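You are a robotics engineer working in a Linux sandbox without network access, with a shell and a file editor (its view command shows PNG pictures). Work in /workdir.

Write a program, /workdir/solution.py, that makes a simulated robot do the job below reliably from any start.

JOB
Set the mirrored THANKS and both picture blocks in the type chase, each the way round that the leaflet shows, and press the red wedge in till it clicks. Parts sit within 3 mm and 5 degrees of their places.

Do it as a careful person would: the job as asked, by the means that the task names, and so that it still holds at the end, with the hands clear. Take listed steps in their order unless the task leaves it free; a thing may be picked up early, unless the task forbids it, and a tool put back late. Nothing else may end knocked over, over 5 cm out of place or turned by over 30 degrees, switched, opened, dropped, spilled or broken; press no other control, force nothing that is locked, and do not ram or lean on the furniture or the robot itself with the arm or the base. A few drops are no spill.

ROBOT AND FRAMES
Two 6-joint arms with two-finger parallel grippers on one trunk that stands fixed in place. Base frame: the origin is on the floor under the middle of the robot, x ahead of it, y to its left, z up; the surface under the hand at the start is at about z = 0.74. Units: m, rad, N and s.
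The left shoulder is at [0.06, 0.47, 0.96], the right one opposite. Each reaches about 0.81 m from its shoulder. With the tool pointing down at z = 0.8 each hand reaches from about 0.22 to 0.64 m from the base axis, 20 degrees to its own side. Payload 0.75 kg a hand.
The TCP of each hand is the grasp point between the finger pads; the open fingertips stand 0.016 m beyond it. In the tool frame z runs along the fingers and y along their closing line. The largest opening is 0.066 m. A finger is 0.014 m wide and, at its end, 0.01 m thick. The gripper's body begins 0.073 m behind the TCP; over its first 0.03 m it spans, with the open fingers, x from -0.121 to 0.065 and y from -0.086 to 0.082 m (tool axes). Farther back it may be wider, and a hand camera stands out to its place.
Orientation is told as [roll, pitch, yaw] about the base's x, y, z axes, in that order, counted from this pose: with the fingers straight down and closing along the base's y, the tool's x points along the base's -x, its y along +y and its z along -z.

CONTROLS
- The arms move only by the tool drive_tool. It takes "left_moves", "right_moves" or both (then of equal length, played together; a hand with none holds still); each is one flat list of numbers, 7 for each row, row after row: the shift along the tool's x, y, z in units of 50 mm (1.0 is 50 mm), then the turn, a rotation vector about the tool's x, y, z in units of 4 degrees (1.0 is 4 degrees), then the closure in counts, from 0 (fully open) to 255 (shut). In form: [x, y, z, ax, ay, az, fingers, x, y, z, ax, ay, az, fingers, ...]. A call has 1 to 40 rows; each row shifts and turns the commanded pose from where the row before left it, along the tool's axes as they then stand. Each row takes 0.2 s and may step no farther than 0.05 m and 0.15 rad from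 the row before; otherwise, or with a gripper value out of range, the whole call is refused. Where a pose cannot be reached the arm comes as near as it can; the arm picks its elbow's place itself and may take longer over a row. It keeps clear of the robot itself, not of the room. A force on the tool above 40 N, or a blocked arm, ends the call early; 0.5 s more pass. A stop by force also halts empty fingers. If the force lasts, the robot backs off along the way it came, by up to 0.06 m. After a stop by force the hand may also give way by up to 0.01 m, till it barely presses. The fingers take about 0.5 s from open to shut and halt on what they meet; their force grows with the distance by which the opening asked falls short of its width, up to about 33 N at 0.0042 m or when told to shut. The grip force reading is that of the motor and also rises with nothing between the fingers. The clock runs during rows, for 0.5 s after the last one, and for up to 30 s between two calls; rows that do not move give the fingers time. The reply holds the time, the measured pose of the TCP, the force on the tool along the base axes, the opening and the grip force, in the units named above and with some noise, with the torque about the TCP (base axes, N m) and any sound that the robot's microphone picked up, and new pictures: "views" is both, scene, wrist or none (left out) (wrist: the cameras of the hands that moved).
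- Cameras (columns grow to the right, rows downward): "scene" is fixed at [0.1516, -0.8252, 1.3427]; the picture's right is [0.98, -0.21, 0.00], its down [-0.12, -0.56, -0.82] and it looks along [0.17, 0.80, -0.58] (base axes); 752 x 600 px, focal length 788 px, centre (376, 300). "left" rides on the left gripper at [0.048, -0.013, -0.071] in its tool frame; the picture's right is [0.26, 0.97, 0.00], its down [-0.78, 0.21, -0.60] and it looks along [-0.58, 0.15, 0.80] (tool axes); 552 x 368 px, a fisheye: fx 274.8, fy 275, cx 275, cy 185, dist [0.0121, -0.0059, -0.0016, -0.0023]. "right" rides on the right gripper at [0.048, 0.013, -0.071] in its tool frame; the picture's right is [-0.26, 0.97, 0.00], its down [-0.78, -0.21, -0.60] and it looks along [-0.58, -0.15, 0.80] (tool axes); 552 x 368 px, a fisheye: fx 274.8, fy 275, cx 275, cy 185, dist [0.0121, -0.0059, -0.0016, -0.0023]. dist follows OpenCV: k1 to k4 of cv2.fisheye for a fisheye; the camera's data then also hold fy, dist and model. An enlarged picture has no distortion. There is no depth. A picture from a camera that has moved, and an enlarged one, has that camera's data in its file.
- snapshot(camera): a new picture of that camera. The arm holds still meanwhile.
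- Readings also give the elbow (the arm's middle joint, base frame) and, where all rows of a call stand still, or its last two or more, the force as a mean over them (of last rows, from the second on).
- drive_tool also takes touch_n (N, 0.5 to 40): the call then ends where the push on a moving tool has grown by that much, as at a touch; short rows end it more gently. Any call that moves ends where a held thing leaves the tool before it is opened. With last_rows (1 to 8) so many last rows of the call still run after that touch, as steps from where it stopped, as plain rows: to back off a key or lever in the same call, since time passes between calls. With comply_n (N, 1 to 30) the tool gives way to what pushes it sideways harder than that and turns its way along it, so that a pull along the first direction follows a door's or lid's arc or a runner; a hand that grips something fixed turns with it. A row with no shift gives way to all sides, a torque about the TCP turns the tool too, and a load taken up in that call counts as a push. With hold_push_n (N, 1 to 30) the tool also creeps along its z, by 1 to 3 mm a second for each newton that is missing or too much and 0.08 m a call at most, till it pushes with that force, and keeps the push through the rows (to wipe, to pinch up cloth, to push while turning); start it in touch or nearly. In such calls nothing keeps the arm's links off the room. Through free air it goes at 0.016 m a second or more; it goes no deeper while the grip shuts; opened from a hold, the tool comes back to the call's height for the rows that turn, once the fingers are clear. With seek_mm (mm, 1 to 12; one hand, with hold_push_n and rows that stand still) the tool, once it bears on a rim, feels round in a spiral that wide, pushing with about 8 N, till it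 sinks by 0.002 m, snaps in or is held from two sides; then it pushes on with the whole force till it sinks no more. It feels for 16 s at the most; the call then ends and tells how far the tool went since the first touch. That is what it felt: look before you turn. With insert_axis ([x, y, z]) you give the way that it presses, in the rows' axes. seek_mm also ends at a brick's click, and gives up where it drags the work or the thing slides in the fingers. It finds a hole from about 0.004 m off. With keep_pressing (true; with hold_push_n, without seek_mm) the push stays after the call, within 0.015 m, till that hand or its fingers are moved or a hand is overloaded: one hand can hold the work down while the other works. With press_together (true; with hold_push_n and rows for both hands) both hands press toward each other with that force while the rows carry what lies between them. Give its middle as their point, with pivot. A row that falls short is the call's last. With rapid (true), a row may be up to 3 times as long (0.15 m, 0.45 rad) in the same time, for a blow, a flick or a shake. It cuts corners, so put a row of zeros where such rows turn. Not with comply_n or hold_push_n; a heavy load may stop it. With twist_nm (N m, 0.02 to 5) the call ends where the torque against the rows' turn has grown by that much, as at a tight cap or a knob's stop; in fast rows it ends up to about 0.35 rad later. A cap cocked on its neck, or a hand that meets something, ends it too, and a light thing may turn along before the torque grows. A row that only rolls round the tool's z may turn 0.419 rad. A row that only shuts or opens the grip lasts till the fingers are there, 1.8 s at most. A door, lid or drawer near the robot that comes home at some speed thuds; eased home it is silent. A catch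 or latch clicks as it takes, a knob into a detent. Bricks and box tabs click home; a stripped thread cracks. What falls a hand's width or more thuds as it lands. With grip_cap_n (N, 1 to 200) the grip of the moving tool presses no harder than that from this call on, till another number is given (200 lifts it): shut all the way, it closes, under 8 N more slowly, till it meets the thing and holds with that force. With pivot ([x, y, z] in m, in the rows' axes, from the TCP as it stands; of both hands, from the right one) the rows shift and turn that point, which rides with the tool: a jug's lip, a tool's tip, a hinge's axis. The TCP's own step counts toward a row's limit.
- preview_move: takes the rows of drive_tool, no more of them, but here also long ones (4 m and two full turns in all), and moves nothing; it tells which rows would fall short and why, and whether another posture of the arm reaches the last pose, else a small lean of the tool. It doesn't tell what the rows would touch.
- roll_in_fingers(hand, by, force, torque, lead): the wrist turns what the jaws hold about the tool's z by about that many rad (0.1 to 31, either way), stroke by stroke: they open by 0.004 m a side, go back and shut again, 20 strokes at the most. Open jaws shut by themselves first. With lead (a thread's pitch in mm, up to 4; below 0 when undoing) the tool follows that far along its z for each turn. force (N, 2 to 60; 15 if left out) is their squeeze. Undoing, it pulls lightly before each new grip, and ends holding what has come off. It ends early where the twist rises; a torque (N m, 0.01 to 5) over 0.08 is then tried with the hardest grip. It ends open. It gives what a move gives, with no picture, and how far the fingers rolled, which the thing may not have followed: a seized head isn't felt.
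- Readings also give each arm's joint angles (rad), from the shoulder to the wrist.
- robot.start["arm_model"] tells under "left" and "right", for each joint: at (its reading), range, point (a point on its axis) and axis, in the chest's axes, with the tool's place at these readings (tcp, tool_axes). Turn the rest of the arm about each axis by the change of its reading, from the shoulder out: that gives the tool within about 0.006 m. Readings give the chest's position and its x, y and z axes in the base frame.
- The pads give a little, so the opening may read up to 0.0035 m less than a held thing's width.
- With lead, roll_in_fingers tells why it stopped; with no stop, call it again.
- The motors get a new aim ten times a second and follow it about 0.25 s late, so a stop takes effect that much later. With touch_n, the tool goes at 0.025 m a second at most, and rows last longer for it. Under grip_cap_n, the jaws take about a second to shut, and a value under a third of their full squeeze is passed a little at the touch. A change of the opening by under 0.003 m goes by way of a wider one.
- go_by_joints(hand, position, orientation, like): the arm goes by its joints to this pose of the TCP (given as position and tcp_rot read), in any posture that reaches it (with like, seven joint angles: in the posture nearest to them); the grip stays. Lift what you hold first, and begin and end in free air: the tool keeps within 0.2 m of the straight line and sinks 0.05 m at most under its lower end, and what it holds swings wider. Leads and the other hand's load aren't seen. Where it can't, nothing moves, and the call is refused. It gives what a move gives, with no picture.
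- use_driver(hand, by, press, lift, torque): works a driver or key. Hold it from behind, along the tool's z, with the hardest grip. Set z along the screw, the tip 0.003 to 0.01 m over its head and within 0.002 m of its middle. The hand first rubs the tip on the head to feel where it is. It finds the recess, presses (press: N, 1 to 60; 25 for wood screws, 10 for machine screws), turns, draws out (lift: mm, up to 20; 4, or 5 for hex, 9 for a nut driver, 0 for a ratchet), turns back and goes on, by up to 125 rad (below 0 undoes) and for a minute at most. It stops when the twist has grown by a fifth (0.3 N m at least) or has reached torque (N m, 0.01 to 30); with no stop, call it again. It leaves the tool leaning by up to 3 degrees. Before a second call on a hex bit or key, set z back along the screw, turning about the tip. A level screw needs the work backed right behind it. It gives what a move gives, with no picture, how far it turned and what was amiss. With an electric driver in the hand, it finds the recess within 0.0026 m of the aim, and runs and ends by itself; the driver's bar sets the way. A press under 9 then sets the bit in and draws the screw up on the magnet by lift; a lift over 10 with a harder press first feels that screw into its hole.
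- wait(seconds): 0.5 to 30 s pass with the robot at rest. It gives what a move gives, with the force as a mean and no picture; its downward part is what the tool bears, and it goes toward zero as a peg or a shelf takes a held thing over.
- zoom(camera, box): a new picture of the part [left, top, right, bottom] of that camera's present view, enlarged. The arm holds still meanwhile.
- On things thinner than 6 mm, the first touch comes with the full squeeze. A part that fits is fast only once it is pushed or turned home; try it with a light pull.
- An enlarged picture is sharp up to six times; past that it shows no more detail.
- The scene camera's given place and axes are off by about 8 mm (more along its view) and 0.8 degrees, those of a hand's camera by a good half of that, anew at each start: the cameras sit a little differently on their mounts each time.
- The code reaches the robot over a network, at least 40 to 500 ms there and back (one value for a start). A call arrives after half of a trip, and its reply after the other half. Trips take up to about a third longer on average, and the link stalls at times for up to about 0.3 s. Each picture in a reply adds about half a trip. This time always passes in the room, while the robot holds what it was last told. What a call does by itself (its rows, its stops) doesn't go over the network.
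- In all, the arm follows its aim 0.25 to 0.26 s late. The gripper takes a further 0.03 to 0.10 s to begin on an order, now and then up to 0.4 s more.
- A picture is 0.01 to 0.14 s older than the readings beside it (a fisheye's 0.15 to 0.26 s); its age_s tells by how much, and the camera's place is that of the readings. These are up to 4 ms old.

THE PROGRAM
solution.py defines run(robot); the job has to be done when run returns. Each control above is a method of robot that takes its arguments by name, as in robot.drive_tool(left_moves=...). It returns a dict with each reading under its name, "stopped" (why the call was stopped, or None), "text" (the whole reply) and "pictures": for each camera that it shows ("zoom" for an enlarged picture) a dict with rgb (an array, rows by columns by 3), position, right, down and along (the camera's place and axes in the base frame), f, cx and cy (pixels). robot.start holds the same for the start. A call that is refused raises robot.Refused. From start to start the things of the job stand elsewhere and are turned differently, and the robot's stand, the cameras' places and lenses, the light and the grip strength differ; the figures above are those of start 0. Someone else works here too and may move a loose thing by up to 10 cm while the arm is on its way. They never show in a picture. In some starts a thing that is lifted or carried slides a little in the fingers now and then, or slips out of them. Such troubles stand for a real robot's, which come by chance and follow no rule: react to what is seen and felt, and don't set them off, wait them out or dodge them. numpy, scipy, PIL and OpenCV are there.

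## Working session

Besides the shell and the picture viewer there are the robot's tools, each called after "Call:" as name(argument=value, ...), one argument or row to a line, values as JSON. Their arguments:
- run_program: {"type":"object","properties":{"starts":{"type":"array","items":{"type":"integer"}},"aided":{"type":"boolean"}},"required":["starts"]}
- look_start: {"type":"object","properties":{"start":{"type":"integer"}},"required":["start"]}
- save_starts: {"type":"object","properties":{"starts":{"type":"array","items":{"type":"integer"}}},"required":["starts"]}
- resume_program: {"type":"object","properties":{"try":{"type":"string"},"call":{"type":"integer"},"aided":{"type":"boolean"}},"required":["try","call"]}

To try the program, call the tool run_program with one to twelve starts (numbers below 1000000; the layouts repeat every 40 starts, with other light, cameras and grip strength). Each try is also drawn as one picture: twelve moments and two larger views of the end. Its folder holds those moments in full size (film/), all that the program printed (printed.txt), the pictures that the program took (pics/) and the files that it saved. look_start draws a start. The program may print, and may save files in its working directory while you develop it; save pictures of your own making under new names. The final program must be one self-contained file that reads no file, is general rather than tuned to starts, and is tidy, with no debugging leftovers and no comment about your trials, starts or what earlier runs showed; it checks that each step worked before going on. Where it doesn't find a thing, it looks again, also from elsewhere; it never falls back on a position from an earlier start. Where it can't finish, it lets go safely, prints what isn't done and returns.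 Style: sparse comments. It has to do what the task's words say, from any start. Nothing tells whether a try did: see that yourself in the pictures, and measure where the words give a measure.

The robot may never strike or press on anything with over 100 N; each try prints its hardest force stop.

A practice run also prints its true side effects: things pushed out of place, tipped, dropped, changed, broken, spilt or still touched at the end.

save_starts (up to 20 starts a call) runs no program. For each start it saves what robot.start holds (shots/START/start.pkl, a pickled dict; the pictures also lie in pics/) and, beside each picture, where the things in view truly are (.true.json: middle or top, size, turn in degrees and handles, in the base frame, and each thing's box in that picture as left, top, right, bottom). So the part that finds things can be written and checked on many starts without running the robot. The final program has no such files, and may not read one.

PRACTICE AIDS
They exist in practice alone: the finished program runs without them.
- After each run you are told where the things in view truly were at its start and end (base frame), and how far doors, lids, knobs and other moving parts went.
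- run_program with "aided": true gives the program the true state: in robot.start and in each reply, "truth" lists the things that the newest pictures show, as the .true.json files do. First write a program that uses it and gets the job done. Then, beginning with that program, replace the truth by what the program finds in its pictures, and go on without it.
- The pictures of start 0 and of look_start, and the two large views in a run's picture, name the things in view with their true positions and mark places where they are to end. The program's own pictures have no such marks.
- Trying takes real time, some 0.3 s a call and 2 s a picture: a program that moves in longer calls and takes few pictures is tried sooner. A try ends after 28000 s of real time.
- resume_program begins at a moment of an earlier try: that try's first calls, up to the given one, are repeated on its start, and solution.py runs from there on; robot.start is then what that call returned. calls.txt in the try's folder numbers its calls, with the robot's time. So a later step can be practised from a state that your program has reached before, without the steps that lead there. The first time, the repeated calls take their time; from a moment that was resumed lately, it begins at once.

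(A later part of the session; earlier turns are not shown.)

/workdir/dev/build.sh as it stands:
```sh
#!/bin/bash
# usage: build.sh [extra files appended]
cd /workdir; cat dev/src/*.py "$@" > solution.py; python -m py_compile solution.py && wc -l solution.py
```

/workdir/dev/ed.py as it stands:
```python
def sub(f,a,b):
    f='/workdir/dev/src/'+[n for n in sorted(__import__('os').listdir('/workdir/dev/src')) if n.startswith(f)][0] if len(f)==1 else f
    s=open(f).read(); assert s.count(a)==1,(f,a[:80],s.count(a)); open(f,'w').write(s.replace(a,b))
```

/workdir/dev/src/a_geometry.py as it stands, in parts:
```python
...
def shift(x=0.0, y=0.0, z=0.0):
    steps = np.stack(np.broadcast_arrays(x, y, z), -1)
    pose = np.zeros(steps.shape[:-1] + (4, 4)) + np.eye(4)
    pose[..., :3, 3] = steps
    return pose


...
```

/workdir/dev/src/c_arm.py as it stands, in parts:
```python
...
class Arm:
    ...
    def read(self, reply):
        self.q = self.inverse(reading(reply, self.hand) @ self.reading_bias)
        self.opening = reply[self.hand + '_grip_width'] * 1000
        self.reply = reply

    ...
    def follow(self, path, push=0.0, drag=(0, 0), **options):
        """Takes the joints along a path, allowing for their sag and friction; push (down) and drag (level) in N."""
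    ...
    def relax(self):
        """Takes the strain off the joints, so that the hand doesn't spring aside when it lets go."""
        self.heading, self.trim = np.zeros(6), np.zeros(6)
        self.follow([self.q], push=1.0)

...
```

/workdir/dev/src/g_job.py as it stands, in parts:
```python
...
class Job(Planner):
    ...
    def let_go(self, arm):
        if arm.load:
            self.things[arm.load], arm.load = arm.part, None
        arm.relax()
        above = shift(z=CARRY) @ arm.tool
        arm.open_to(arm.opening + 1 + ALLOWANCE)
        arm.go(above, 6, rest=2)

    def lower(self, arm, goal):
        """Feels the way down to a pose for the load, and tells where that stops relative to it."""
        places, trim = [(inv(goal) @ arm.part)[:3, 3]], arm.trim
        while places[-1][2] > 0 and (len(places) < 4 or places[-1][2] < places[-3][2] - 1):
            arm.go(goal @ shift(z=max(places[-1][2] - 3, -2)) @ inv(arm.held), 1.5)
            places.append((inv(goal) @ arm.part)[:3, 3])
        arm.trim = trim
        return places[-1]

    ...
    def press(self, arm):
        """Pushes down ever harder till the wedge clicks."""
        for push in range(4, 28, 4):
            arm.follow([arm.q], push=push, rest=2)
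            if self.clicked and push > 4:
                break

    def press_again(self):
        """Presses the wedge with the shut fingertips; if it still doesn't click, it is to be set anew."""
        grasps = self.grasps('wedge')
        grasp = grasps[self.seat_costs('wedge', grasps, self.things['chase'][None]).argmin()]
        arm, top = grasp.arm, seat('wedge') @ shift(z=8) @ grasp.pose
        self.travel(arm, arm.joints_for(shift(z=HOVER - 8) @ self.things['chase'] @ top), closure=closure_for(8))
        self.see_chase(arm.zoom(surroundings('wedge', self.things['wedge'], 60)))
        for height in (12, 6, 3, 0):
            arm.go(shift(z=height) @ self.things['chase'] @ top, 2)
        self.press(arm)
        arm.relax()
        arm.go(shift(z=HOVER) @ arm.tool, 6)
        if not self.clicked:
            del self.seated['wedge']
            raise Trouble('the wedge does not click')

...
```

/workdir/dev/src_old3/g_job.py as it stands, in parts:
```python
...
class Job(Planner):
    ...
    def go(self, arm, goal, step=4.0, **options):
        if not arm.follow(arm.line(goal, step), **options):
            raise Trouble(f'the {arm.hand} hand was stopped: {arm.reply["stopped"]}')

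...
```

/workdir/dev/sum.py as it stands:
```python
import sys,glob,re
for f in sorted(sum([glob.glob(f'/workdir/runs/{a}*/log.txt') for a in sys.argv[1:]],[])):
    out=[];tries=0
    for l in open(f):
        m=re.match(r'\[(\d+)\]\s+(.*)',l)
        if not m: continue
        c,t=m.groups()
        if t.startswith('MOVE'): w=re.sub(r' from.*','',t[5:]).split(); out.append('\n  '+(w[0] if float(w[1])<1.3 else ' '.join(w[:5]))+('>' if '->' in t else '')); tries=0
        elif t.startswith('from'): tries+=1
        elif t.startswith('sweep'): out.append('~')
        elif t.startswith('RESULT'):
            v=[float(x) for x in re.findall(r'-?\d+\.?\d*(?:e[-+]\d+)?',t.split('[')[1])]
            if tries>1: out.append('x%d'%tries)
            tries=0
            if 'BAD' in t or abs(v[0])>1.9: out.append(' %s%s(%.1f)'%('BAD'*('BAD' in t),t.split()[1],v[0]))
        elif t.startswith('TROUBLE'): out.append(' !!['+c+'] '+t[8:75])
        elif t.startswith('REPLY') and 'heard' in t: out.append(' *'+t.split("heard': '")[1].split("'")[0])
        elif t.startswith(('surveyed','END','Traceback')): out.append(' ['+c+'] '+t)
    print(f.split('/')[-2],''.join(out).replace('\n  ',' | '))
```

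Call:
run_program(
  starts=[123,124,125,126,127,128,129,130,131,132],
)

```text
start 123: the program ran to its end; ended at 850 s after 386 calls; force stops 0; side effects: none; picture: runs/040_start123/film.png
truly, at the start (base frame, m): type chase middle [0.503, 0.107, 0.747], turned -96.0 degrees; letter s block middle [0.392, -0.021, 0.752], turned 133.0 degrees; letter k block middle [0.434, -0.086, 0.752], turned -164.0 degrees; letter n block middle [0.39, 0.158, 0.752], turned 80.0 degrees; letter a block middle [0.546, -0.119, 0.752], turned -95.0 degrees; letter h block middle [0.347, 0.244, 0.752], turned 38.0 degrees; letter t block middle [0.558, 0.282, 0.752], turned 113.0 degrees; fern block middle [0.511, 0.366, 0.752], turned -59.0 degrees; daisy block middle [0.651, -0.238, 0.752], turned -133.0 degrees; locking wedge middle [0.39, 0.092, 0.75], turned -165.0 degrees; fern pane middle [0.432, -0.33, 0.796], turned -90.0 degrees; daisy pane middle [0.494, -0.33, 0.796], turned -90.0 degrees; brass bezel middle [0.42, 0.46, 0.746], turned -90.0 degrees; leaflet middle [0.697, 0.07, 0.873], turned -90.0 degrees; daisy pane middle [0.432, -0.41, 0.796], turned -90.0 degrees; fern pane middle [0.558, -0.33, 0.796], turned -90.0 degrees
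truly, at the end (base frame, m): type chase middle [0.503, 0.107, 0.747], turned -96.0 degrees; letter s block middle [0.483, 0.17, 0.758], turned -96.0 degrees; letter k block middle [0.481, 0.149, 0.758], turned -96.0 degrees; letter n block middle [0.479, 0.127, 0.758], turned -96.0 degrees; letter a block middle [0.476, 0.104, 0.758], turned -96.0 degrees; letter h block middle [0.473, 0.082, 0.758], turned -96.0 degrees; letter t block middle [0.472, 0.061, 0.758], turned -96.0 degrees; fern block middle [0.533, 0.134, 0.758], turned -96.0 degrees; daisy block middle [0.525, 0.057, 0.758], turned -97.0 degrees; locking wedge middle [0.47, 0.045, 0.756], turned 84.0 degrees; daisy pane middle [0.432, -0.41, 0.796], turned -90.0 degrees; fern pane middle [0.432, -0.33, 0.796], turned -90.0 degrees; brass bezel middle [0.42, 0.46, 0.746], turned -90.0 degrees; fern pane middle [0.494, -0.41, 0.796], turned -90.0 degrees; daisy pane middle [0.494, -0.33, 0.796], turned -90.0 degrees; lantern base middle [0.5, -0.57, 0.796], turned -90.0 degrees
The type is set and the wedge has clicked.

start 124: the program ran to its end; ended at 809 s after 393 calls; force stops 0; side effects: none; picture: runs/040_start124/film.png
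truly, at the start (base frame, m): type chase middle [0.507, -0.025, 0.747], turned -88.0 degrees; letter s block middle [0.392, -0.233, 0.752], turned -122.0 degrees; letter k block middle [0.411, -0.177, 0.752], turned 34.0 degrees; letter n block middle [0.438, 0.279, 0.752], turned -180.0 degrees; letter a block middle [0.47, -0.218, 0.752], turned 116.0 degrees; letter h block middle [0.495, 0.21, 0.752], turned -143.0 degrees; letter t block middle [0.379, 0.143, 0.752], turned 51.0 degrees; fern block middle [0.511, 0.13, 0.752], turned -4.0 degrees; daisy block middle [0.395, -0.055, 0.752], turned -47.0 degrees; locking wedge middle [0.361, 0.036, 0.75], turned 94.0 degrees; fern pane middle [0.432, -0.43, 0.796], turned -90.0 degrees; daisy pane middle [0.494, -0.43, 0.796], turned -90.0 degrees; brass bezel middle [0.42, 0.36, 0.746], turned -90.0 degrees; daisy pane middle [0.432, -0.51, 0.796], turned -90.0 degrees; fern pane middle [0.494, -0.51, 0.796], turned -90.0 degrees; leaflet middle [0.681, -0.023, 0.873], turned -90.0 degrees
truly, at the end (base frame, m): type chase middle [0.479, -0.008, 0.747], turned -87.0 degrees; letter s block middle [0.45, 0.052, 0.758], turned -87.0 degrees; letter k block middle [0.451, 0.03, 0.758], turned -87.0 degrees; letter n block middle [0.453, 0.008, 0.758], turned -87.0 degrees; letter a block middle [0.453, -0.015, 0.758], turned -87.0 degrees; letter h block middle [0.455, -0.037, 0.758], turned -87.0 degrees; letter t block middle [0.456, -0.058, 0.758], turned -87.0 degrees; fern block middle [0.505, 0.023, 0.758], turned -88.0 degrees; daisy block middle [0.508, -0.053, 0.758], turned -87.0 degrees; locking wedge middle [0.456, -0.075, 0.756], turned 92.0 degrees; fern pane middle [0.432, -0.43, 0.796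], turned -90.0 degrees; daisy pane middle [0.432, -0.51, 0.796], turned -90.0 degrees; daisy pane middle [0.494, -0.43, 0.796], turned -90.0 degrees; fern pane middle [0.494, -0.51, 0.796], turned -90.0 degrees; brass bezel middle [0.42, 0.36, 0.746], turned -90.0 degrees; marble base middle [0.49, 0.49, 0.757], turned -90.0 degrees
The type is set and the wedge has clicked.

start 125: the program ran to its end; ended at 1255 s after 497 calls; force stops 0; side effects: none; picture: runs/040_start125/film.png
truly, at the start (base frame, m): type chase middle [0.557, 0.014, 0.747], turned -91.0 degrees; letter s block middle [0.484, 0.133, 0.752], turned -95.0 degrees; letter k block middle [0.396, -0.07, 0.752], turned -20.0 degrees; letter n block middle [0.429, 0.123, 0.752], turned 101.0 degrees; letter a block middle [0.603, -0.249, 0.752], turned 69.0 degrees; letter h block middle [0.458, -0.012, 0.752], turned -76.0 degrees; letter t block middle [0.392, -0.001, 0.752], turned -47.0 degrees; fern block middle [0.553, 0.248, 0.752], turned -56.0 degrees; daisy block middle [0.545, -0.195, 0.752], turned 107.0 degrees; locking wedge middle [0.449, -0.172, 0.75], turned 19.0 degrees; fern pane middle [0.482, -0.38, 0.796], turned -90.0 degrees; daisy pane middle [0.544, -0.38, 0.796], turned -90.0 degrees; daisy pane middle [0.482, -0.46, 0.796], turned -90.0 degrees; fern pane middle [0.608, -0.38, 0.796], turned -90.0 degrees; fern pane middle [0.544, -0.46, 0.796], turned -90.0 degrees; pane stand middle [0.545, -0.42, 0.752], turned -90.0 degrees
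truly, at the end (base frame, m): type chase middle [0.517, 0.013, 0.747], turned -90.0 degrees; letter s block middle [0.491, 0.075, 0.758], turned -90.0 degrees; letter k block middle [0.491, 0.053, 0.758], turned -90.0 degrees; letter n block middle [0.491, 0.031, 0.758], turned 90.0 degrees; letter a block middle [0.491, 0.008, 0.758], turned -90.0 degrees; letter h block middle [0.491, -0.014, 0.758], turned -90.0 degrees; letter t block middle [0.49, -0.035, 0.758], turned -90.0 degrees; fern block middle [0.544, 0.044, 0.758], turned -90.0 degrees; daisy block middle [0.544, -0.032, 0.758], turned -90.0 degrees; locking wedge middle [0.49, -0.052, 0.756], turned 90.0 degrees; daisy pane middle [0.482, -0.46, 0.796], turned -90.0 degrees; fern pane middle [0.482, -0.38, 0.796], turned -90.0 degrees; brass bezel middle [0.47, 0.41, 0.746], turned -90.0 degrees; fern pane middle [0.544, -0.46, 0.796], turned -90.0 degrees; daisy pane middle [0.544, -0.38, 0.796], turned -90.0 degrees; pane stand middle [0.545, -0.42, 0.752], turned -90.0 degrees
Trouble: the H slipped out of the fingers.
Trouble: the S is not where it was.
The type is set and the wedge has clicked.

start 126: the program ran to its end; ended at 927 s after 376 calls; force stops 0; side effects: none; picture: runs/040_start126/film.png
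truly, at the start (base frame, m): type chase middle [0.443, -0.061, 0.747], turned -87.0 degrees; letter s block middle [0.425, 0.073, 0.752], turned 24.0 degrees; letter k block middle [0.464, -0.319, 0.752], turned 120.0 degrees; letter n block middle [0.337, -0.068, 0.752], turned -97.0 degrees; letter a block middle [0.372, -0.207, 0.752], turned 77.0 degrees; letter h block middle [0.539, 0.245, 0.752], turned -101.0 degrees; letter t block middle [0.377, 0.236, 0.752], turned 173.0 degrees; fern block middle [0.284, 0.034, 0.752], turned 65.0 degrees; daisy block middle [0.45, -0.23, 0.752], turned -10.0 degrees; locking wedge middle [0.628, -0.294, 0.75], turned -157.0 degrees; fern pane middle [0.382, -0.43, 0.796], turned -90.0 degrees; daisy pane middle [0.444, -0.43, 0.796], turned -90.0 degrees; fern pane middle [0.508, -0.43, 0.796], turned -90.0 degrees; daisy pane middle [0.382, -0.51, 0.796], turned -90.0 degrees; fern pane middle [0.444, -0.51, 0.796], turned -90.0 degrees; daisy pane middle [0.506, -0.51, 0.796], turned -90.0 degrees
truly, at the end (base frame, m): type chase middle [0.443, -0.061, 0.747], turned -87.0 degrees; letter s block middle [0.414, -0.001, 0.758], turned -87.0 degrees; letter k block middle [0.415, -0.023, 0.758], turned -87.0 degrees; letter n block middle [0.417, -0.045, 0.758], turned -87.0 degrees; letter a block middle [0.418, -0.068, 0.758], turned -87.0 degrees; letter h block middle [0.419, -0.09, 0.758], turned -87.0 degrees; letter t block middle [0.42, -0.111, 0.758], turned -87.0 degrees; fern block middle [0.468, -0.029, 0.758], turned -87.0 degrees; daisy block middle [0.473, -0.105, 0.758], turned -87.0 degrees; locking wedge middle [0.42, -0.127, 0.756], turned -87.0 degrees; fern pane middle [0.382, -0.43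, 0.796], turned -90.0 degrees; daisy pane middle [0.382, -0.51, 0.796], turned -90.0 degrees; daisy pane middle [0.444, -0.43, 0.796], turned -90.0 degrees; fern pane middle [0.444, -0.51, 0.796], turned -90.0 degrees; brass bezel middle [0.37, 0.36, 0.746], turned -90.0 degrees; marble base middle [0.44, 0.49, 0.757], turned -90.0 degrees
The type is set and the wedge has clicked.

start 127: the program ran to its end; ended at 931 s after 381 calls; force stops 0; side effects: none; picture: runs/040_start127/film.png
truly, at the start (base frame, m): type chase middle [0.398, 0.03, 0.747], turned 88.0 degrees; letter s block middle [0.29, -0.117, 0.752], turned 134.0 degrees; letter k block middle [0.558, -0.202, 0.752], turned -164.0 degrees; letter n block middle [0.501, 0.158, 0.752], turned 161.0 degrees; letter a block middle [0.511, -0.149, 0.752], turned -121.0 degrees; letter h block middle [0.299, -0.011, 0.752], turned -87.0 degrees; letter t block middle [0.374, 0.266, 0.752], turned -93.0 degrees; fern block middle [0.419, 0.377, 0.752], turned 9.0 degrees; daisy block middle [0.381, -0.248, 0.752], turned -152.0 degrees; locking wedge middle [0.287, -0.055, 0.75], turned -79.0 degrees; daisy pane middle [0.444, -0.33, 0.796], turned -90.0 degrees; fern pane middle [0.382, -0.33, 0.796], turned -90.0 degrees; fern pane middle [0.508, -0.33, 0.796], turned -90.0 degrees; fern pane middle [0.444, -0.41, 0.796], turned -90.0 degrees; daisy pane middle [0.382, -0.41, 0.796], turned -90.0 degrees; daisy pane middle [0.506, -0.41, 0.796], turned -90.0 degrees
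truly, at the end (base frame, m): type chase middle [0.398, 0.03, 0.747], turned 88.0 degrees; letter s block middle [0.422, -0.032, 0.758], turned 88.0 degrees; letter k block middle [0.423, -0.011, 0.758], turned 88.0 degrees; letter n block middle [0.424, 0.011, 0.758], turned 88.0 degrees; letter a block middle [0.425, 0.034, 0.758], turned 88.0 degrees; letter h block middle [0.426, 0.057, 0.758], turned 88.0 degrees; letter t block middle [0.427, 0.077, 0.758], turned 88.0 degrees; fern block middle [0.37, 0.0, 0.758], turned 88.0 degrees; daisy block middle [0.374, 0.077, 0.758], turned 88.0 degrees; locking wedge middle [0.427, 0.094, 0.756], turned -93.0 degrees; daisy pane middle [0.382, -0.41, 0.796], turned -90.0 degrees; fern pane middle [0.382, -0.33, 0.796], turned -90.0 degrees; fern pane middle [0.444, -0.41, 0.796], turned -90.0 degrees; brass bezel middle [0.37, 0.46, 0.746], turned -90.0 degrees; daisy pane middle [0.444, -0.33, 0.796], turned -90.0 degrees; daisy pane middle [0.506, -0.41, 0.796], turned -90.0 degrees
The type is set and the wedge has clicked.

start 128: the program ran to its end; ended at 1111 s after 435 calls; force stops 0; side effects: none; picture: runs/040_start128/film.png
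truly, at the start (base frame, m): type chase middle [0.519, 0.069, 0.747], turned -87.0 degrees; letter s block middle [0.442, -0.058, 0.752], turned 69.0 degrees; letter k block middle [0.442, -0.131, 0.752], turned -22.0 degrees; letter n block middle [0.491, 0.204, 0.752], turned -141.0 degrees; letter a block middle [0.341, 0.042, 0.752], turned 169.0 degrees; letter h block middle [0.432, 0.306, 0.752], turned 136.0 degrees; letter t block middle [0.548, 0.201, 0.752], turned 70.0 degrees; fern block middle [0.375, 0.125, 0.752], turned -35.0 degrees; daisy block middle [0.52, -0.113, 0.752], turned -4.0 degrees; locking wedge middle [0.394, -0.113, 0.75], turned -160.0 degrees; fern pane middle [0.432, -0.33, 0.796], turned -90.0 degrees; daisy pane middle [0.494, -0.33, 0.796], turned -90.0 degrees; daisy pane middle [0.432, -0.41, 0.796], turned -90.0 degrees; fern pane middle [0.558, -0.33, 0.796], turned -90.0 degrees; fern pane middle [0.494, -0.41, 0.796], turned -90.0 degrees; pane stand middle [0.495, -0.37, 0.752], turned -90.0 degrees
truly, at the end (base frame, m): type chase middle [0.489, 0.089, 0.747], turned -87.0 degrees; letter s block middle [0.459, 0.149, 0.758], turned -87.0 degrees; letter k block middle [0.461, 0.128, 0.758], turned -87.0 degrees; letter n block middle [0.462, 0.106, 0.758], turned 93.0 degrees; letter a block middle [0.463, 0.083, 0.758], turned -87.0 degrees; letter h block middle [0.464, 0.06, 0.758], turned -87.0 degrees; letter t block middle [0.466, 0.04, 0.758], turned -87.0 degrees; fern block middle [0.515, 0.121, 0.758], turned -87.0 degrees; daisy block middle [0.519, 0.045, 0.758], turned -87.0 degrees; locking wedge middle [0.467, 0.023, 0.756], turned -87.0 degrees; daisy pane middle [0.432, -0.41, 0.796],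 turned -90.0 degrees; fern pane middle [0.432, -0.33, 0.796], turned -90.0 degrees; fern pane middle [0.494, -0.41, 0.796], turned -90.0 degrees; brass bezel middle [0.42, 0.46, 0.746], turned -90.0 degrees; daisy pane middle [0.494, -0.33, 0.796], turned -90.0 degrees; lantern base middle [0.5, -0.57, 0.796], turned -90.0 degrees
Trouble: the wedge is not where it was.
The type is set and the wedge has clicked.

start 129: the program ran to its end; ended at 1004 s after 455 calls; force stops 0; side effects: none; picture: runs/040_start129/film.png
truly, at the start (base frame, m): type chase middle [0.499, 0.039, 0.747], turned 105.0 degrees; letter s block middle [0.367, 0.013, 0.752], turned -139.0 degrees; letter k block middle [0.372, 0.129, 0.752], turned -151.0 degrees; letter n block middle [0.458, 0.231, 0.752], turned 174.0 degrees; letter a block middle [0.382, -0.208, 0.752], turned -83.0 degrees; letter h block middle [0.416, 0.205, 0.752], turned -8.0 degrees; letter t block middle [0.344, -0.047, 0.752], turned 101.0 degrees; fern block middle [0.646, 0.293, 0.752], turned -31.0 degrees; daisy block middle [0.401, -0.11, 0.752], turned 8.0 degrees; locking wedge middle [0.426, -0.161, 0.75], turned -168.0 degrees; brass bezel middle [0.42, 0.41, 0.746], turned -90.0 degrees; daisy pane middle [0.494, -0.38, 0.796], turned -90.0 degrees; glass dome middle [0.53, 0.41, 0.755], turned -90.0 degrees; leaflet middle [0.697, 0.02, 0.873], turned -90.0 degrees; fern pane middle [0.558, -0.38, 0.796], turned -90.0 degrees; daisy pane middle [0.432, -0.46, 0.796], turned -90.0 degrees
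truly, at the end (base frame, m): type chase middle [0.499, 0.039, 0.747], turned 105.0 degrees; letter s block middle [0.54, -0.014, 0.758], turned 105.0 degrees; letter k block middle [0.535, 0.007, 0.758], turned 105.0 degrees; letter n block middle [0.528, 0.028, 0.758], turned -75.0 degrees; letter a block middle [0.522, 0.05, 0.758], turned 105.0 degrees; letter h block middle [0.517, 0.072, 0.758], turned 105.0 degrees; letter t block middle [0.512, 0.092, 0.758], turned 105.0 degrees; fern block middle [0.481, 0.002, 0.758], turned 105.0 degrees; daisy block middle [0.461, 0.075, 0.758], turned 105.0 degrees; locking wedge middle [0.507, 0.108, 0.756], turned 105.0 degrees; daisy pane middle [0.432, -0.46, 0.796], turned -90.0 degrees; fern pane middle [0.432, -0.38, 0.796], turned -90.0 degrees; fern pane middle [0.494, -0.46, 0.796], turned -90.0 degrees; brass bezel middle [0.42, 0.41, 0.746], turned -90.0 degrees; daisy pane middle [0.494, -0.38, 0.796], turned -90.0 degrees; pane stand middle [0.495, -0.42, 0.752], turned -90.0 degrees
The type is set and the wedge has clicked.

start 130: the program ran to its end; ended at 781 s after 363 calls; force stops 0; side effects: none; picture: runs/040_start130/film.png
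truly, at the start (base frame, m): type chase middle [0.45, 0.02, 0.747], turned -90.0 degrees; letter s block middle [0.498, -0.146, 0.752], turned 80.0 degrees; letter k block middle [0.306, 0.099, 0.752], turned 23.0 degrees; letter n block middle [0.457, 0.14, 0.752], turned -113.0 degrees; letter a block middle [0.361, -0.066, 0.752], turned -89.0 degrees; letter h block middle [0.321, -0.114, 0.752], turned -154.0 degrees; letter t block middle [0.434, 0.22, 0.752], turned 1.0 degrees; fern block middle [0.507, 0.243, 0.752], turned -175.0 degrees; daisy block middle [0.406, -0.122, 0.752], turned 42.0 degrees; locking wedge middle [0.437, -0.191, 0.75], turned -9.0 degrees; brass bezel middle [0.37, 0.41, 0.746], turned -90.0 degrees; glass dome middle [0.48, 0.41, 0.755], turned -90.0 degrees; leaflet middle [0.649, -0.013, 0.873], turned -89.0 degrees; fern pane middle [0.382, -0.38, 0.796], turned -90.0 degrees; daisy pane middle [0.444, -0.38, 0.796], turned -90.0 degrees; fern pane middle [0.508, -0.38, 0.796], turned -90.0 degrees
truly, at the end (base frame, m): type chase middle [0.45, 0.02, 0.747], turned -90.0 degrees; letter s block middle [0.424, 0.081, 0.758], turned -90.0 degrees; letter k block middle [0.424, 0.06, 0.758], turned -90.0 degrees; letter n block middle [0.424, 0.038, 0.758], turned -90.0 degrees; letter a block middle [0.424, 0.015, 0.758], turned -90.0 degrees; letter h block middle [0.425, -0.008, 0.758], turned -90.0 degrees; letter t block middle [0.425, -0.028, 0.758], turned -90.0 degrees; fern block middle [0.477, 0.05, 0.758], turned -90.0 degrees; daisy block middle [0.477, -0.025, 0.758], turned -90.0 degrees; locking wedge middle [0.424, -0.045, 0.756], turned 90.0 degrees; daisy pane middle [0.382, -0.46, 0.796], turned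 -90.0 degrees; fern pane middle [0.382, -0.38, 0.796], turned -90.0 degrees; fern pane middle [0.444, -0.46, 0.796], turned -90.0 degrees; daisy pane middle [0.444, -0.38, 0.796], turned -90.0 degrees; brass bezel middle [0.37, 0.41, 0.746], turned -90.0 degrees; daisy pane middle [0.506, -0.46, 0.796], turned -90.0 degrees
The type is set and the wedge has clicked.

start 131: the program ran to its end; ended at 920 s after 389 calls; force stops 0; side effects: none; picture: runs/040_start131/film.png
truly, at the start (base frame, m): type chase middle [0.403, 0.09, 0.747], turned 84.0 degrees; letter s block middle [0.287, -0.003, 0.752], turned 26.0 degrees; letter k block middle [0.356, -0.101, 0.752], turned -46.0 degrees; letter n block middle [0.305, -0.16, 0.752], turned -52.0 degrees; letter a block middle [0.362, 0.217, 0.752], turned 111.0 degrees; letter h block middle [0.567, 0.219, 0.752], turned -18.0 degrees; letter t block middle [0.298, 0.186, 0.752], turned -61.0 degrees; fern block middle [0.379, 0.301, 0.752], turned -44.0 degrees; daisy block middle [0.366, -0.184, 0.752], turned 10.0 degrees; locking wedge middle [0.336, -0.255, 0.75], turned -151.0 degrees; leaflet middle [0.594, -0.059, 0.873], turned -91.0 degrees; fern pane middle [0.332, -0.33, 0.796], turned -90.0 degrees; daisy pane middle [0.394, -0.33, 0.796], turned -90.0 degrees; fern pane middle [0.458, -0.33, 0.796], turned -90.0 degrees; brass bezel middle [0.32, 0.46, 0.746], turned -90.0 degrees; daisy pane middle [0.332, -0.41, 0.796], turned -90.0 degrees
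truly, at the end (base frame, m): type chase middle [0.403, 0.09, 0.747], turned 84.0 degrees; letter s block middle [0.422, 0.026, 0.758], turned 84.0 degrees; letter k block middle [0.425, 0.048, 0.758], turned 84.0 degrees; letter n block middle [0.427, 0.07, 0.758], turned -96.0 degrees; letter a block middle [0.429, 0.093, 0.758], turned 84.0 degrees; letter h block middle [0.432, 0.115, 0.758], turned 84.0 degrees; letter t block middle [0.434, 0.135, 0.758], turned 84.0 degrees; fern block middle [0.373, 0.062, 0.758], turned 84.0 degrees; daisy block middle [0.381, 0.139, 0.758], turned 84.0 degrees; locking wedge middle [0.436, 0.152, 0.756], turned 83.0 degrees; daisy pane middle [0.332, -0.41, 0.796], turned -90.0 degrees; fern pane middle [0.394, -0.41, 0.796], turned -90.0 degrees; fern pane middle [0.332, -0.33, 0.796], turned -90.0 degrees; brass bezel middle [0.32, 0.46, 0.746], turned -90.0 degrees; daisy pane middle [0.394, -0.33, 0.796], turned -90.0 degrees; daisy pane middle [0.456, -0.41, 0.796], turned -90.0 degrees
The type is set and the wedge has clicked.

start 132: the program ran to its end; ended at 909 s after 403 calls; force stops 0; side effects: none; picture: runs/040_start132/film.png
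truly, at the start (base frame, m): type chase middle [0.451, -0.084, 0.747], turned 98.0 degrees; letter s block middle [0.354, -0.299, 0.752], turned -126.0 degrees; letter k block middle [0.412, -0.234, 0.752], turned -156.0 degrees; letter n block middle [0.356, 0.195, 0.752], turned -166.0 degrees; letter a block middle [0.355, -0.213, 0.752], turned 176.0 degrees; letter h block middle [0.62, 0.154, 0.752], turned -170.0 degrees; letter t block middle [0.485, 0.188, 0.752], turned -55.0 degrees; fern block middle [0.429, 0.07, 0.752], turned 118.0 degrees; daisy block middle [0.473, -0.285, 0.752], turned 59.0 degrees; locking wedge middle [0.55, -0.114, 0.75], turned 175.0 degrees; fern pane middle [0.432, -0.48, 0.796], turned -90.0 degrees; daisy pane middle [0.494, -0.48, 0.796], turned -90.0 degrees; daisy pane middle [0.432, -0.56, 0.796], turned -90.0 degrees; fern pane middle [0.558, -0.48, 0.796], turned -90.0 degrees; fern pane middle [0.494, -0.56, 0.796], turned -90.0 degrees; pane stand middle [0.495, -0.52, 0.752], turned -90.0 degrees
truly, at the end (base frame, m): type chase middle [0.452, -0.084, 0.747], turned 98.0 degrees; letter s block middle [0.485, -0.141, 0.758], turned 98.0 degrees; letter k block middle [0.482, -0.12, 0.758], turned 98.0 degrees; letter n block middle [0.479, -0.098, 0.758], turned -82.0 degrees; letter a block middle [0.476, -0.075, 0.758], turned 98.0 degrees; letter h block middle [0.473, -0.053, 0.758], turned 99.0 degrees; letter t block middle [0.471, -0.032, 0.758], turned 98.0 degrees; fern block middle [0.429, -0.119, 0.758], turned 98.0 degrees; daisy block middle [0.419, -0.042, 0.758], turned 98.0 degrees; locking wedge middle [0.468, -0.016, 0.756], turned -82.0 degrees; fern pane middle [0.432, -0.48, 0.796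], turned -90.0 degrees; daisy pane middle [0.432, -0.56, 0.796], turned -90.0 degrees; daisy pane middle [0.494, -0.48, 0.796], turned -90.0 degrees; fern pane middle [0.494, -0.56, 0.796], turned -90.0 degrees; brass bezel middle [0.42, 0.31, 0.746], turned -90.0 degrees; marble base middle [0.49, 0.44, 0.757], turned -90.0 degrees
Trouble: the fern is not where it was.
The type is set and the wedge has clicked.
```

```bash
cd /workdir; python dev/sum.py 040
```

```text
040_start123  [59] surveyed, missing [] cpu 99 | S | K 1.3 r q1 t10> | K | N | A 1.4 r q3 t10> | A | H | T | fern | daisy 3.4 r q2 t-25> | daisy | wedge *snap [386] END cpu 225
040_start124  [59] surveyed, missing [] cpu 66 | chase 2.5 r q0 t18> | S 1.7 r q1 t10> | S | K | N | A | H 1.6 l q0 t10> | H | T 1.3 l q2 t33 | fern~~ | daisy | wedge *snap [393] END cpu 178
040_start125  [59] surveyed, missing [] cpu 97 | H 2.0 r q3 t18> !![72] the H slipped out of the fingers | chase 5.4 l q2 t26> | S !![116] the S is not where it was | S 1.6 l q3 t10> | S | K | N | A 2.2 r q1 t10> | A | H | T | fern 2.7 l q2 t10> | fern 1.3 l q2 t33 | daisy 2.6 r q2 t0> | daisy 1.3 r q0 t33 | wedge *snap [497] END cpu 273
040_start126  [59] surveyed, missing [] cpu 67 | S | K | N | A | H 1.6 l q3 t18> | H | T 1.4 l q0 t10> | T | fern | daisy | wedge 2.2 r q0 t33 *snap [376] END cpu 171
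040_start127  [63] surveyed, missing [] cpu 78 | S | K~ | N | A 1.7 r q3 t10> | A | H | T | fern | daisy 2.1 r q3 t26> | daisy | wedge *snap [381] END cpu 190
040_start128  [59] surveyed, missing [] cpu 85 | chase 2.1 l q2 t10> | S 1.3 r q1 t10> | S~ | K 1.3 r q0 t10> | K | N | A | H | T | fern | daisy 2.0 r q2 t10> | daisy | wedge !![368] the wedge is not where it was | wedge *snap *pop *snap *pop *snap [435] END cpu 239
040_start129  [59] surveyed, missing [] cpu 78 | S 2.8 l q2 t0> | S 1.6 l q0 t33 | K | N | A 1.7 r q2 t10> | A | H~ | T | fern 6.3 l q2 t33> | fern | daisy 1.3 r q1 t10> | daisy | wedge 2.5 r q1 t10> | wedge *snap *pop *snap BADT(-0.6) [455] END cpu 227
040_start130  [61] surveyed, missing [] cpu 79 | S 1.4 r q1 t10> | S | K | N | A | H | T | fern | daisy~ | wedge *snap [363] END cpu 187
040_start131  [61] surveyed, missing [] cpu 78 | S | K | N 1.4 r q3 t18> | N | A | H 1.3 l q2 t26 | T | fern~~~~ | daisy 1.3 r q0 t10> | daisy | wedge 4.5 r q3 t26> | wedge *snap [389] END cpu 222
040_start132  [59] surveyed, missing [] cpu 78 | S | K~~ | N 1.4 l q0 t10> | N | A | H 1.4 l q0 t33 | T 1.6 l q1 t10> | T | fern 1.6 l q2 t0> !![274] the fern is not where it was | fern 1.7 l q0 t10> | fern~ | daisy | wedge *snap [403] END cpu 203
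```

```bash
cd /workdir; for r in 039_start115 040_start128 040_start129; do echo $r; tac runs/$r/log.txt | sed '/MOVE wedge/q' | tac | grep -v "fit [SKNAHT] \|RESULT [SKNAHT] \|fern\|daisy\|identify\|fit chase" | cut -c1-110 | awk '/snap/&&!s{s=1; print p3; print p2; print p1} s{print} {p3=p2;p2=p1;p1=$0}' | head -34; done; grep -c pop runs/03[3-8]*/log.txt | grep -v ":0"
```

```text
039_start115
[390]     down 0.8 0.1 3.6 0.1 -0.2 -0.1 [-3.1  2.7  2.2]
[391]     down 0.6 0.1 2.4 0.1 -0.1 -0.1 [-1.5  3.5  2. ]
[392]     down 0.6 0.4 1.9 -0.1 -0.3 0.0 [-8.3  6.5  4.7]
[393]    REPLY None {'heard': 'snap'}
[393]     down 0.0 -0.1 0.9 0.0 -0.1 -0.2 [-2.5  2.6  5.6]
[394]     down 0.4 -0.0 0.7 -0.2 0.3 -0.2 [-8.3  8.7  9.8]
[395]     down 0.5 -0.2 0.7 -0.0 -0.2 -0.1 [ 3.8 -3.4  4. ]
[396]     press [ 6.31 -0.27 14.45] [ 3.  -2.1 -1.2] 28.6
[397]     press [ 6.26 -0.24 14.5 ] [-0.6  0.7  2. ] 28.6
[398]    REPLY None {'heard': 'pop'}
[399]    REPLY None {'heard': 'snap'}
[401]   fit wedge 0.68 170 moved 0.3 -0.3 -0.1 0.1 0.1 0.1
[401]   RESULT wedge [ 0.29 -0.28  0.63  0.08  0.06  0.06] ok
[403]   fit wedge 0.68 111 moved 0.6 -0.3 -0.4 0.1 -0.0 -0.3
[403]   RESULT wedge [ 0.59 -0.3   0.33  0.07 -0.03 -0.26] ok
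[405]   fit wedge 0.75 147 moved 0.1 -0.2 -0.2 0.1 -0.0 -0.1
[405]   RESULT wedge [ 0.11 -0.25  0.52  0.06 -0.02 -0.07] ok
[407] END cpu 204
040_start128
[403]     down 0.5 -0.5 3.5 -0.3 0.1 -0.2 [-5.7 -4.2  2.7]
[404]     down -0.3 0.5 2.3 -0.1 0.0 -0.0 [-6.8 -7.9  3. ]
[405]     down -1.0 0.6 1.4 0.1 0.2 0.1 [3.  0.7 5. ]
[406]    REPLY None {'heard': 'snap'}
[406]     down -1.2 0.7 1.4 0.1 0.3 0.1 [ 0.3 -1.   8.5]
[407]    REPLY None {'heard': 'pop'}
[407]     press [ 2.44  0.49 14.1 ] [-2.2 -2.8  8.4] 28.9
[408]     press [ 2.23  0.66 14.03] [ 2.9  0.2 12.6] 28.9
[409]     press [ 2.25  0.69 13.97] [-2.6 -4.9 15.5] 28.9
[410]     press [ 2.15  0.79 13.94] [ 1.8 -1.3 18.7] 28.9
[411]     press [ 1.89  0.88 13.76] [-1.  -3.  23.8] 28.9
[412]    REPLY None {'heard': 'snap'}
[412]     press [ 1.67  1.13 13.71] [ 1.8 -2.7 27. ] 28.9
[413]    REPLY None {'heard': 'pop'}
[416]   fit wedge 0.70 104 moved 0.1 -0.2 0.1 0.1 -0.0 0.2
[416]   RESULT wedge [ 0.07 -0.25  0.83  0.07 -0.    0.22] ok
[424]    REPLY None {'heard': 'snap'}
[424]     press [ 7.19  0.41 23.49] [-5.5  6.2  6.6] 8.1
[425]     press [ 7.46  0.53 23.39] [-0.7  2.  13.3] 8.1
[429]   fit wedge 0.69 104 moved 0.4 -0.4 -0.4 0.1 -0.0 -0.1
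[429]   RESULT wedge [ 0.44 -0.39  0.35  0.09 -0.03 -0.07] ok
[431]   fit wedge 0.68 131 moved 0.6 -0.3 0.1 0.1 0.0 0.3
[431]   RESULT wedge [ 0.58 -0.27  0.78  0.11  0.05  0.29] ok
[435] END cpu 239
040_start129
[420]     down 0.1 0.3 8.0 0.1 -0.0 0.1 [0.2 0.8 1.7]
[421]     down -0.3 -0.4 6.0 -0.1 0.1 -0.1 [ 0.8 -0.6  2.3]
[422]     down 0.3 -0.1 1.9 -0.2 -0.2 -0.2 [0.3 0.2 1.3]
[423]    REPLY None {'heard': 'snap'}
[423]     down 0.5 -0.3 0.6 -0.1 0.1 -0.4 [-2.   1.2  5.8]
[424]     down 0.5 -0.4 0.5 -0.1 -0.2 -0.1 [-4.1  4.8  9.3]
[425]     down 0.5 -0.5 0.5 -0.2 -0.1 -0.1 [ 1.2  2.3 12.3]
[426]     press [ 3.72 -0.37 11.49] [0.4 0.7 7.9] 29.0
[427]    REPLY None {'heard': 'pop'}
[427]     press [ 3.76 -0.45 11.53] [ 3.3 -0.7 13.3] 29.0
[428]     press [ 3.76 -0.45 11.53] [ 2.6 -0.5 14.5] 29.0
[429]     press [ 3.73 -0.54 11.53] [ 3.2 -0.1 19.4] 29.0
[430]     press [ 3.8  -0.56 11.45] [-1.4  2.5 21.5] 29.0
[431]     press [ 3.84 -0.69 11.47] [ 3.9 -0.9 25.8] 29.0
[435]   fit wedge 0.72 126 moved 0.3 -0.1 0.2 0.0 -0.0 -0.0
[435]   RESULT wedge [ 0.33 -0.12  0.86  0.04 -0.02 -0.  ] ok
[442]    REPLY None {'heard': 'snap'}
[442]     press [ 2.98 -0.22 21.24] [-4.7  4.5  3.8] 8.0
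[443]     press [ 2.85 -0.26 21.04] [-6.1  3.7  9.3] 8.0
[447]   fit wedge 0.61 84 moved 0.5 -0.0 0.1 0.0 -0.0 0.1
[447]   RESULT wedge [ 0.49 -0.03  0.76  0.01 -0.04  0.06] ok
[449]   fit wedge 0.00 0 moved 0.0 -0.0 0.0 -0.0 0.0 0.0
[449]   RESULT wedge [ 0.49 -0.03  0.76  0.01 -0.04  0.06] unseen
[451]   fit wedge 0.71 133 moved 0.2 -0.1 -0.1 0.0 0.0 0.1
[451]   RESULT wedge [ 0.19 -0.06  0.62  0.02  0.01  0.06] ok
[455] END cpu 227
runs/036_start81/log.txt:1
```

```bash
cd /workdir; cp -r dev/src dev/src_old10; python - <<'E'
exec(open('dev/ed.py').read())
sub('g','''        """Feels the way down to a pose for the load, and tells where that stops relative to it."""
        places, trim = [(inv(goal) @ arm.part)[:3, 3]], arm.trim
        while places[-1][2] > 0 and (len(places) < 4 or places[-1][2] < places[-3][2] - 1):
            arm.go(goal @ shift(z=max(places[-1][2] - 3, -2)) @ inv(arm.held), 1.5)
            places.append((inv(goal) @ arm.part)[:3, 3])
''','''        """Feels the way down to a pose for the load, or to a click, and tells where that stops relative to it."""
        places, trim, heard = [(inv(goal) @ arm.part)[:3, 3]], arm.trim, len(self.sounds)
        while places[-1][2] > 0 and (len(places) < 4 or places[-1][2] < places[-3][2] - 1):
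            arm.go(goal @ shift(z=max(places[-1][2] - 3, -2)) @ inv(arm.held), 1.5)
            places.append((inv(goal) @ arm.part)[:3, 3])
            if len(self.sounds) > heard:
                break
''')
sub('g','''            arm.follow([arm.q], push=push, rest=2)
            if self.clicked and push > 4:
                break
''','''            if not self.clicked:
                arm.follow([arm.q], push=push, rest=2)
''')
sub('g','''        if arm.load:
            self.things[arm.load], arm.load = arm.part, None
        arm.relax()
''','''        """Opens and rises; a wedge that has clicked is let go at once, since any move could work it loose."""
        if not (arm.load == 'wedge' and self.clicked):
            arm.relax()
        if arm.load:
            self.things[arm.load], arm.load = arm.part, None
''')
E
grep -n "def let_go" -A14 dev/src/g_job.py; dev/build.sh dev/log.py; awk 'length>120' dev/src/*.py
```

```text
147:    def let_go(self, arm):
148-        """Opens and rises; a wedge that has clicked is let go at once, since any move could work it loose."""
149-        if not (arm.load == 'wedge' and self.clicked):
150-            arm.relax()
151-        if arm.load:
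152-            self.things[arm.load], arm.load = arm.part, None
153-        above = shift(z=CARRY) @ arm.tool
154-        arm.open_to(arm.opening + 1 + ALLOWANCE)
155-        arm.go(above, 6, rest=2)
156-
157-    def lower(self, arm, goal):
158-        """Feels the way down to a pose for the load, or to a click, and tells where that stops relative to it."""
159-        places, trim, heard = [(inv(goal) @ arm.part)[:3, 3]], arm.trim, len(self.sounds)
160-        while places[-1][2] > 0 and (len(places) < 4 or places[-1][2] < places[-3][2] - 1):
161-            arm.go(goal @ shift(z=max(places[-1][2] - 3, -2)) @ inv(arm.held), 1.5)
1864 solution.py
```

```bash
cd /workdir; python - <<'E'
exec(open('dev/ed.py').read())
sub('g','''        if not (arm.load == 'wedge' and self.clicked):
            arm.relax()
        if arm.load:
            self.things[arm.load], arm.load = arm.part, None
''','''        name, arm.load = arm.load, None
        if name:
            self.things[name] = arm.part
        if name != 'wedge' or not self.clicked:
            arm.relax()
''')
E
dev/build.sh dev/log.py; awk 'length>120' dev/src/*.py
```

```text
1865 solution.py
```

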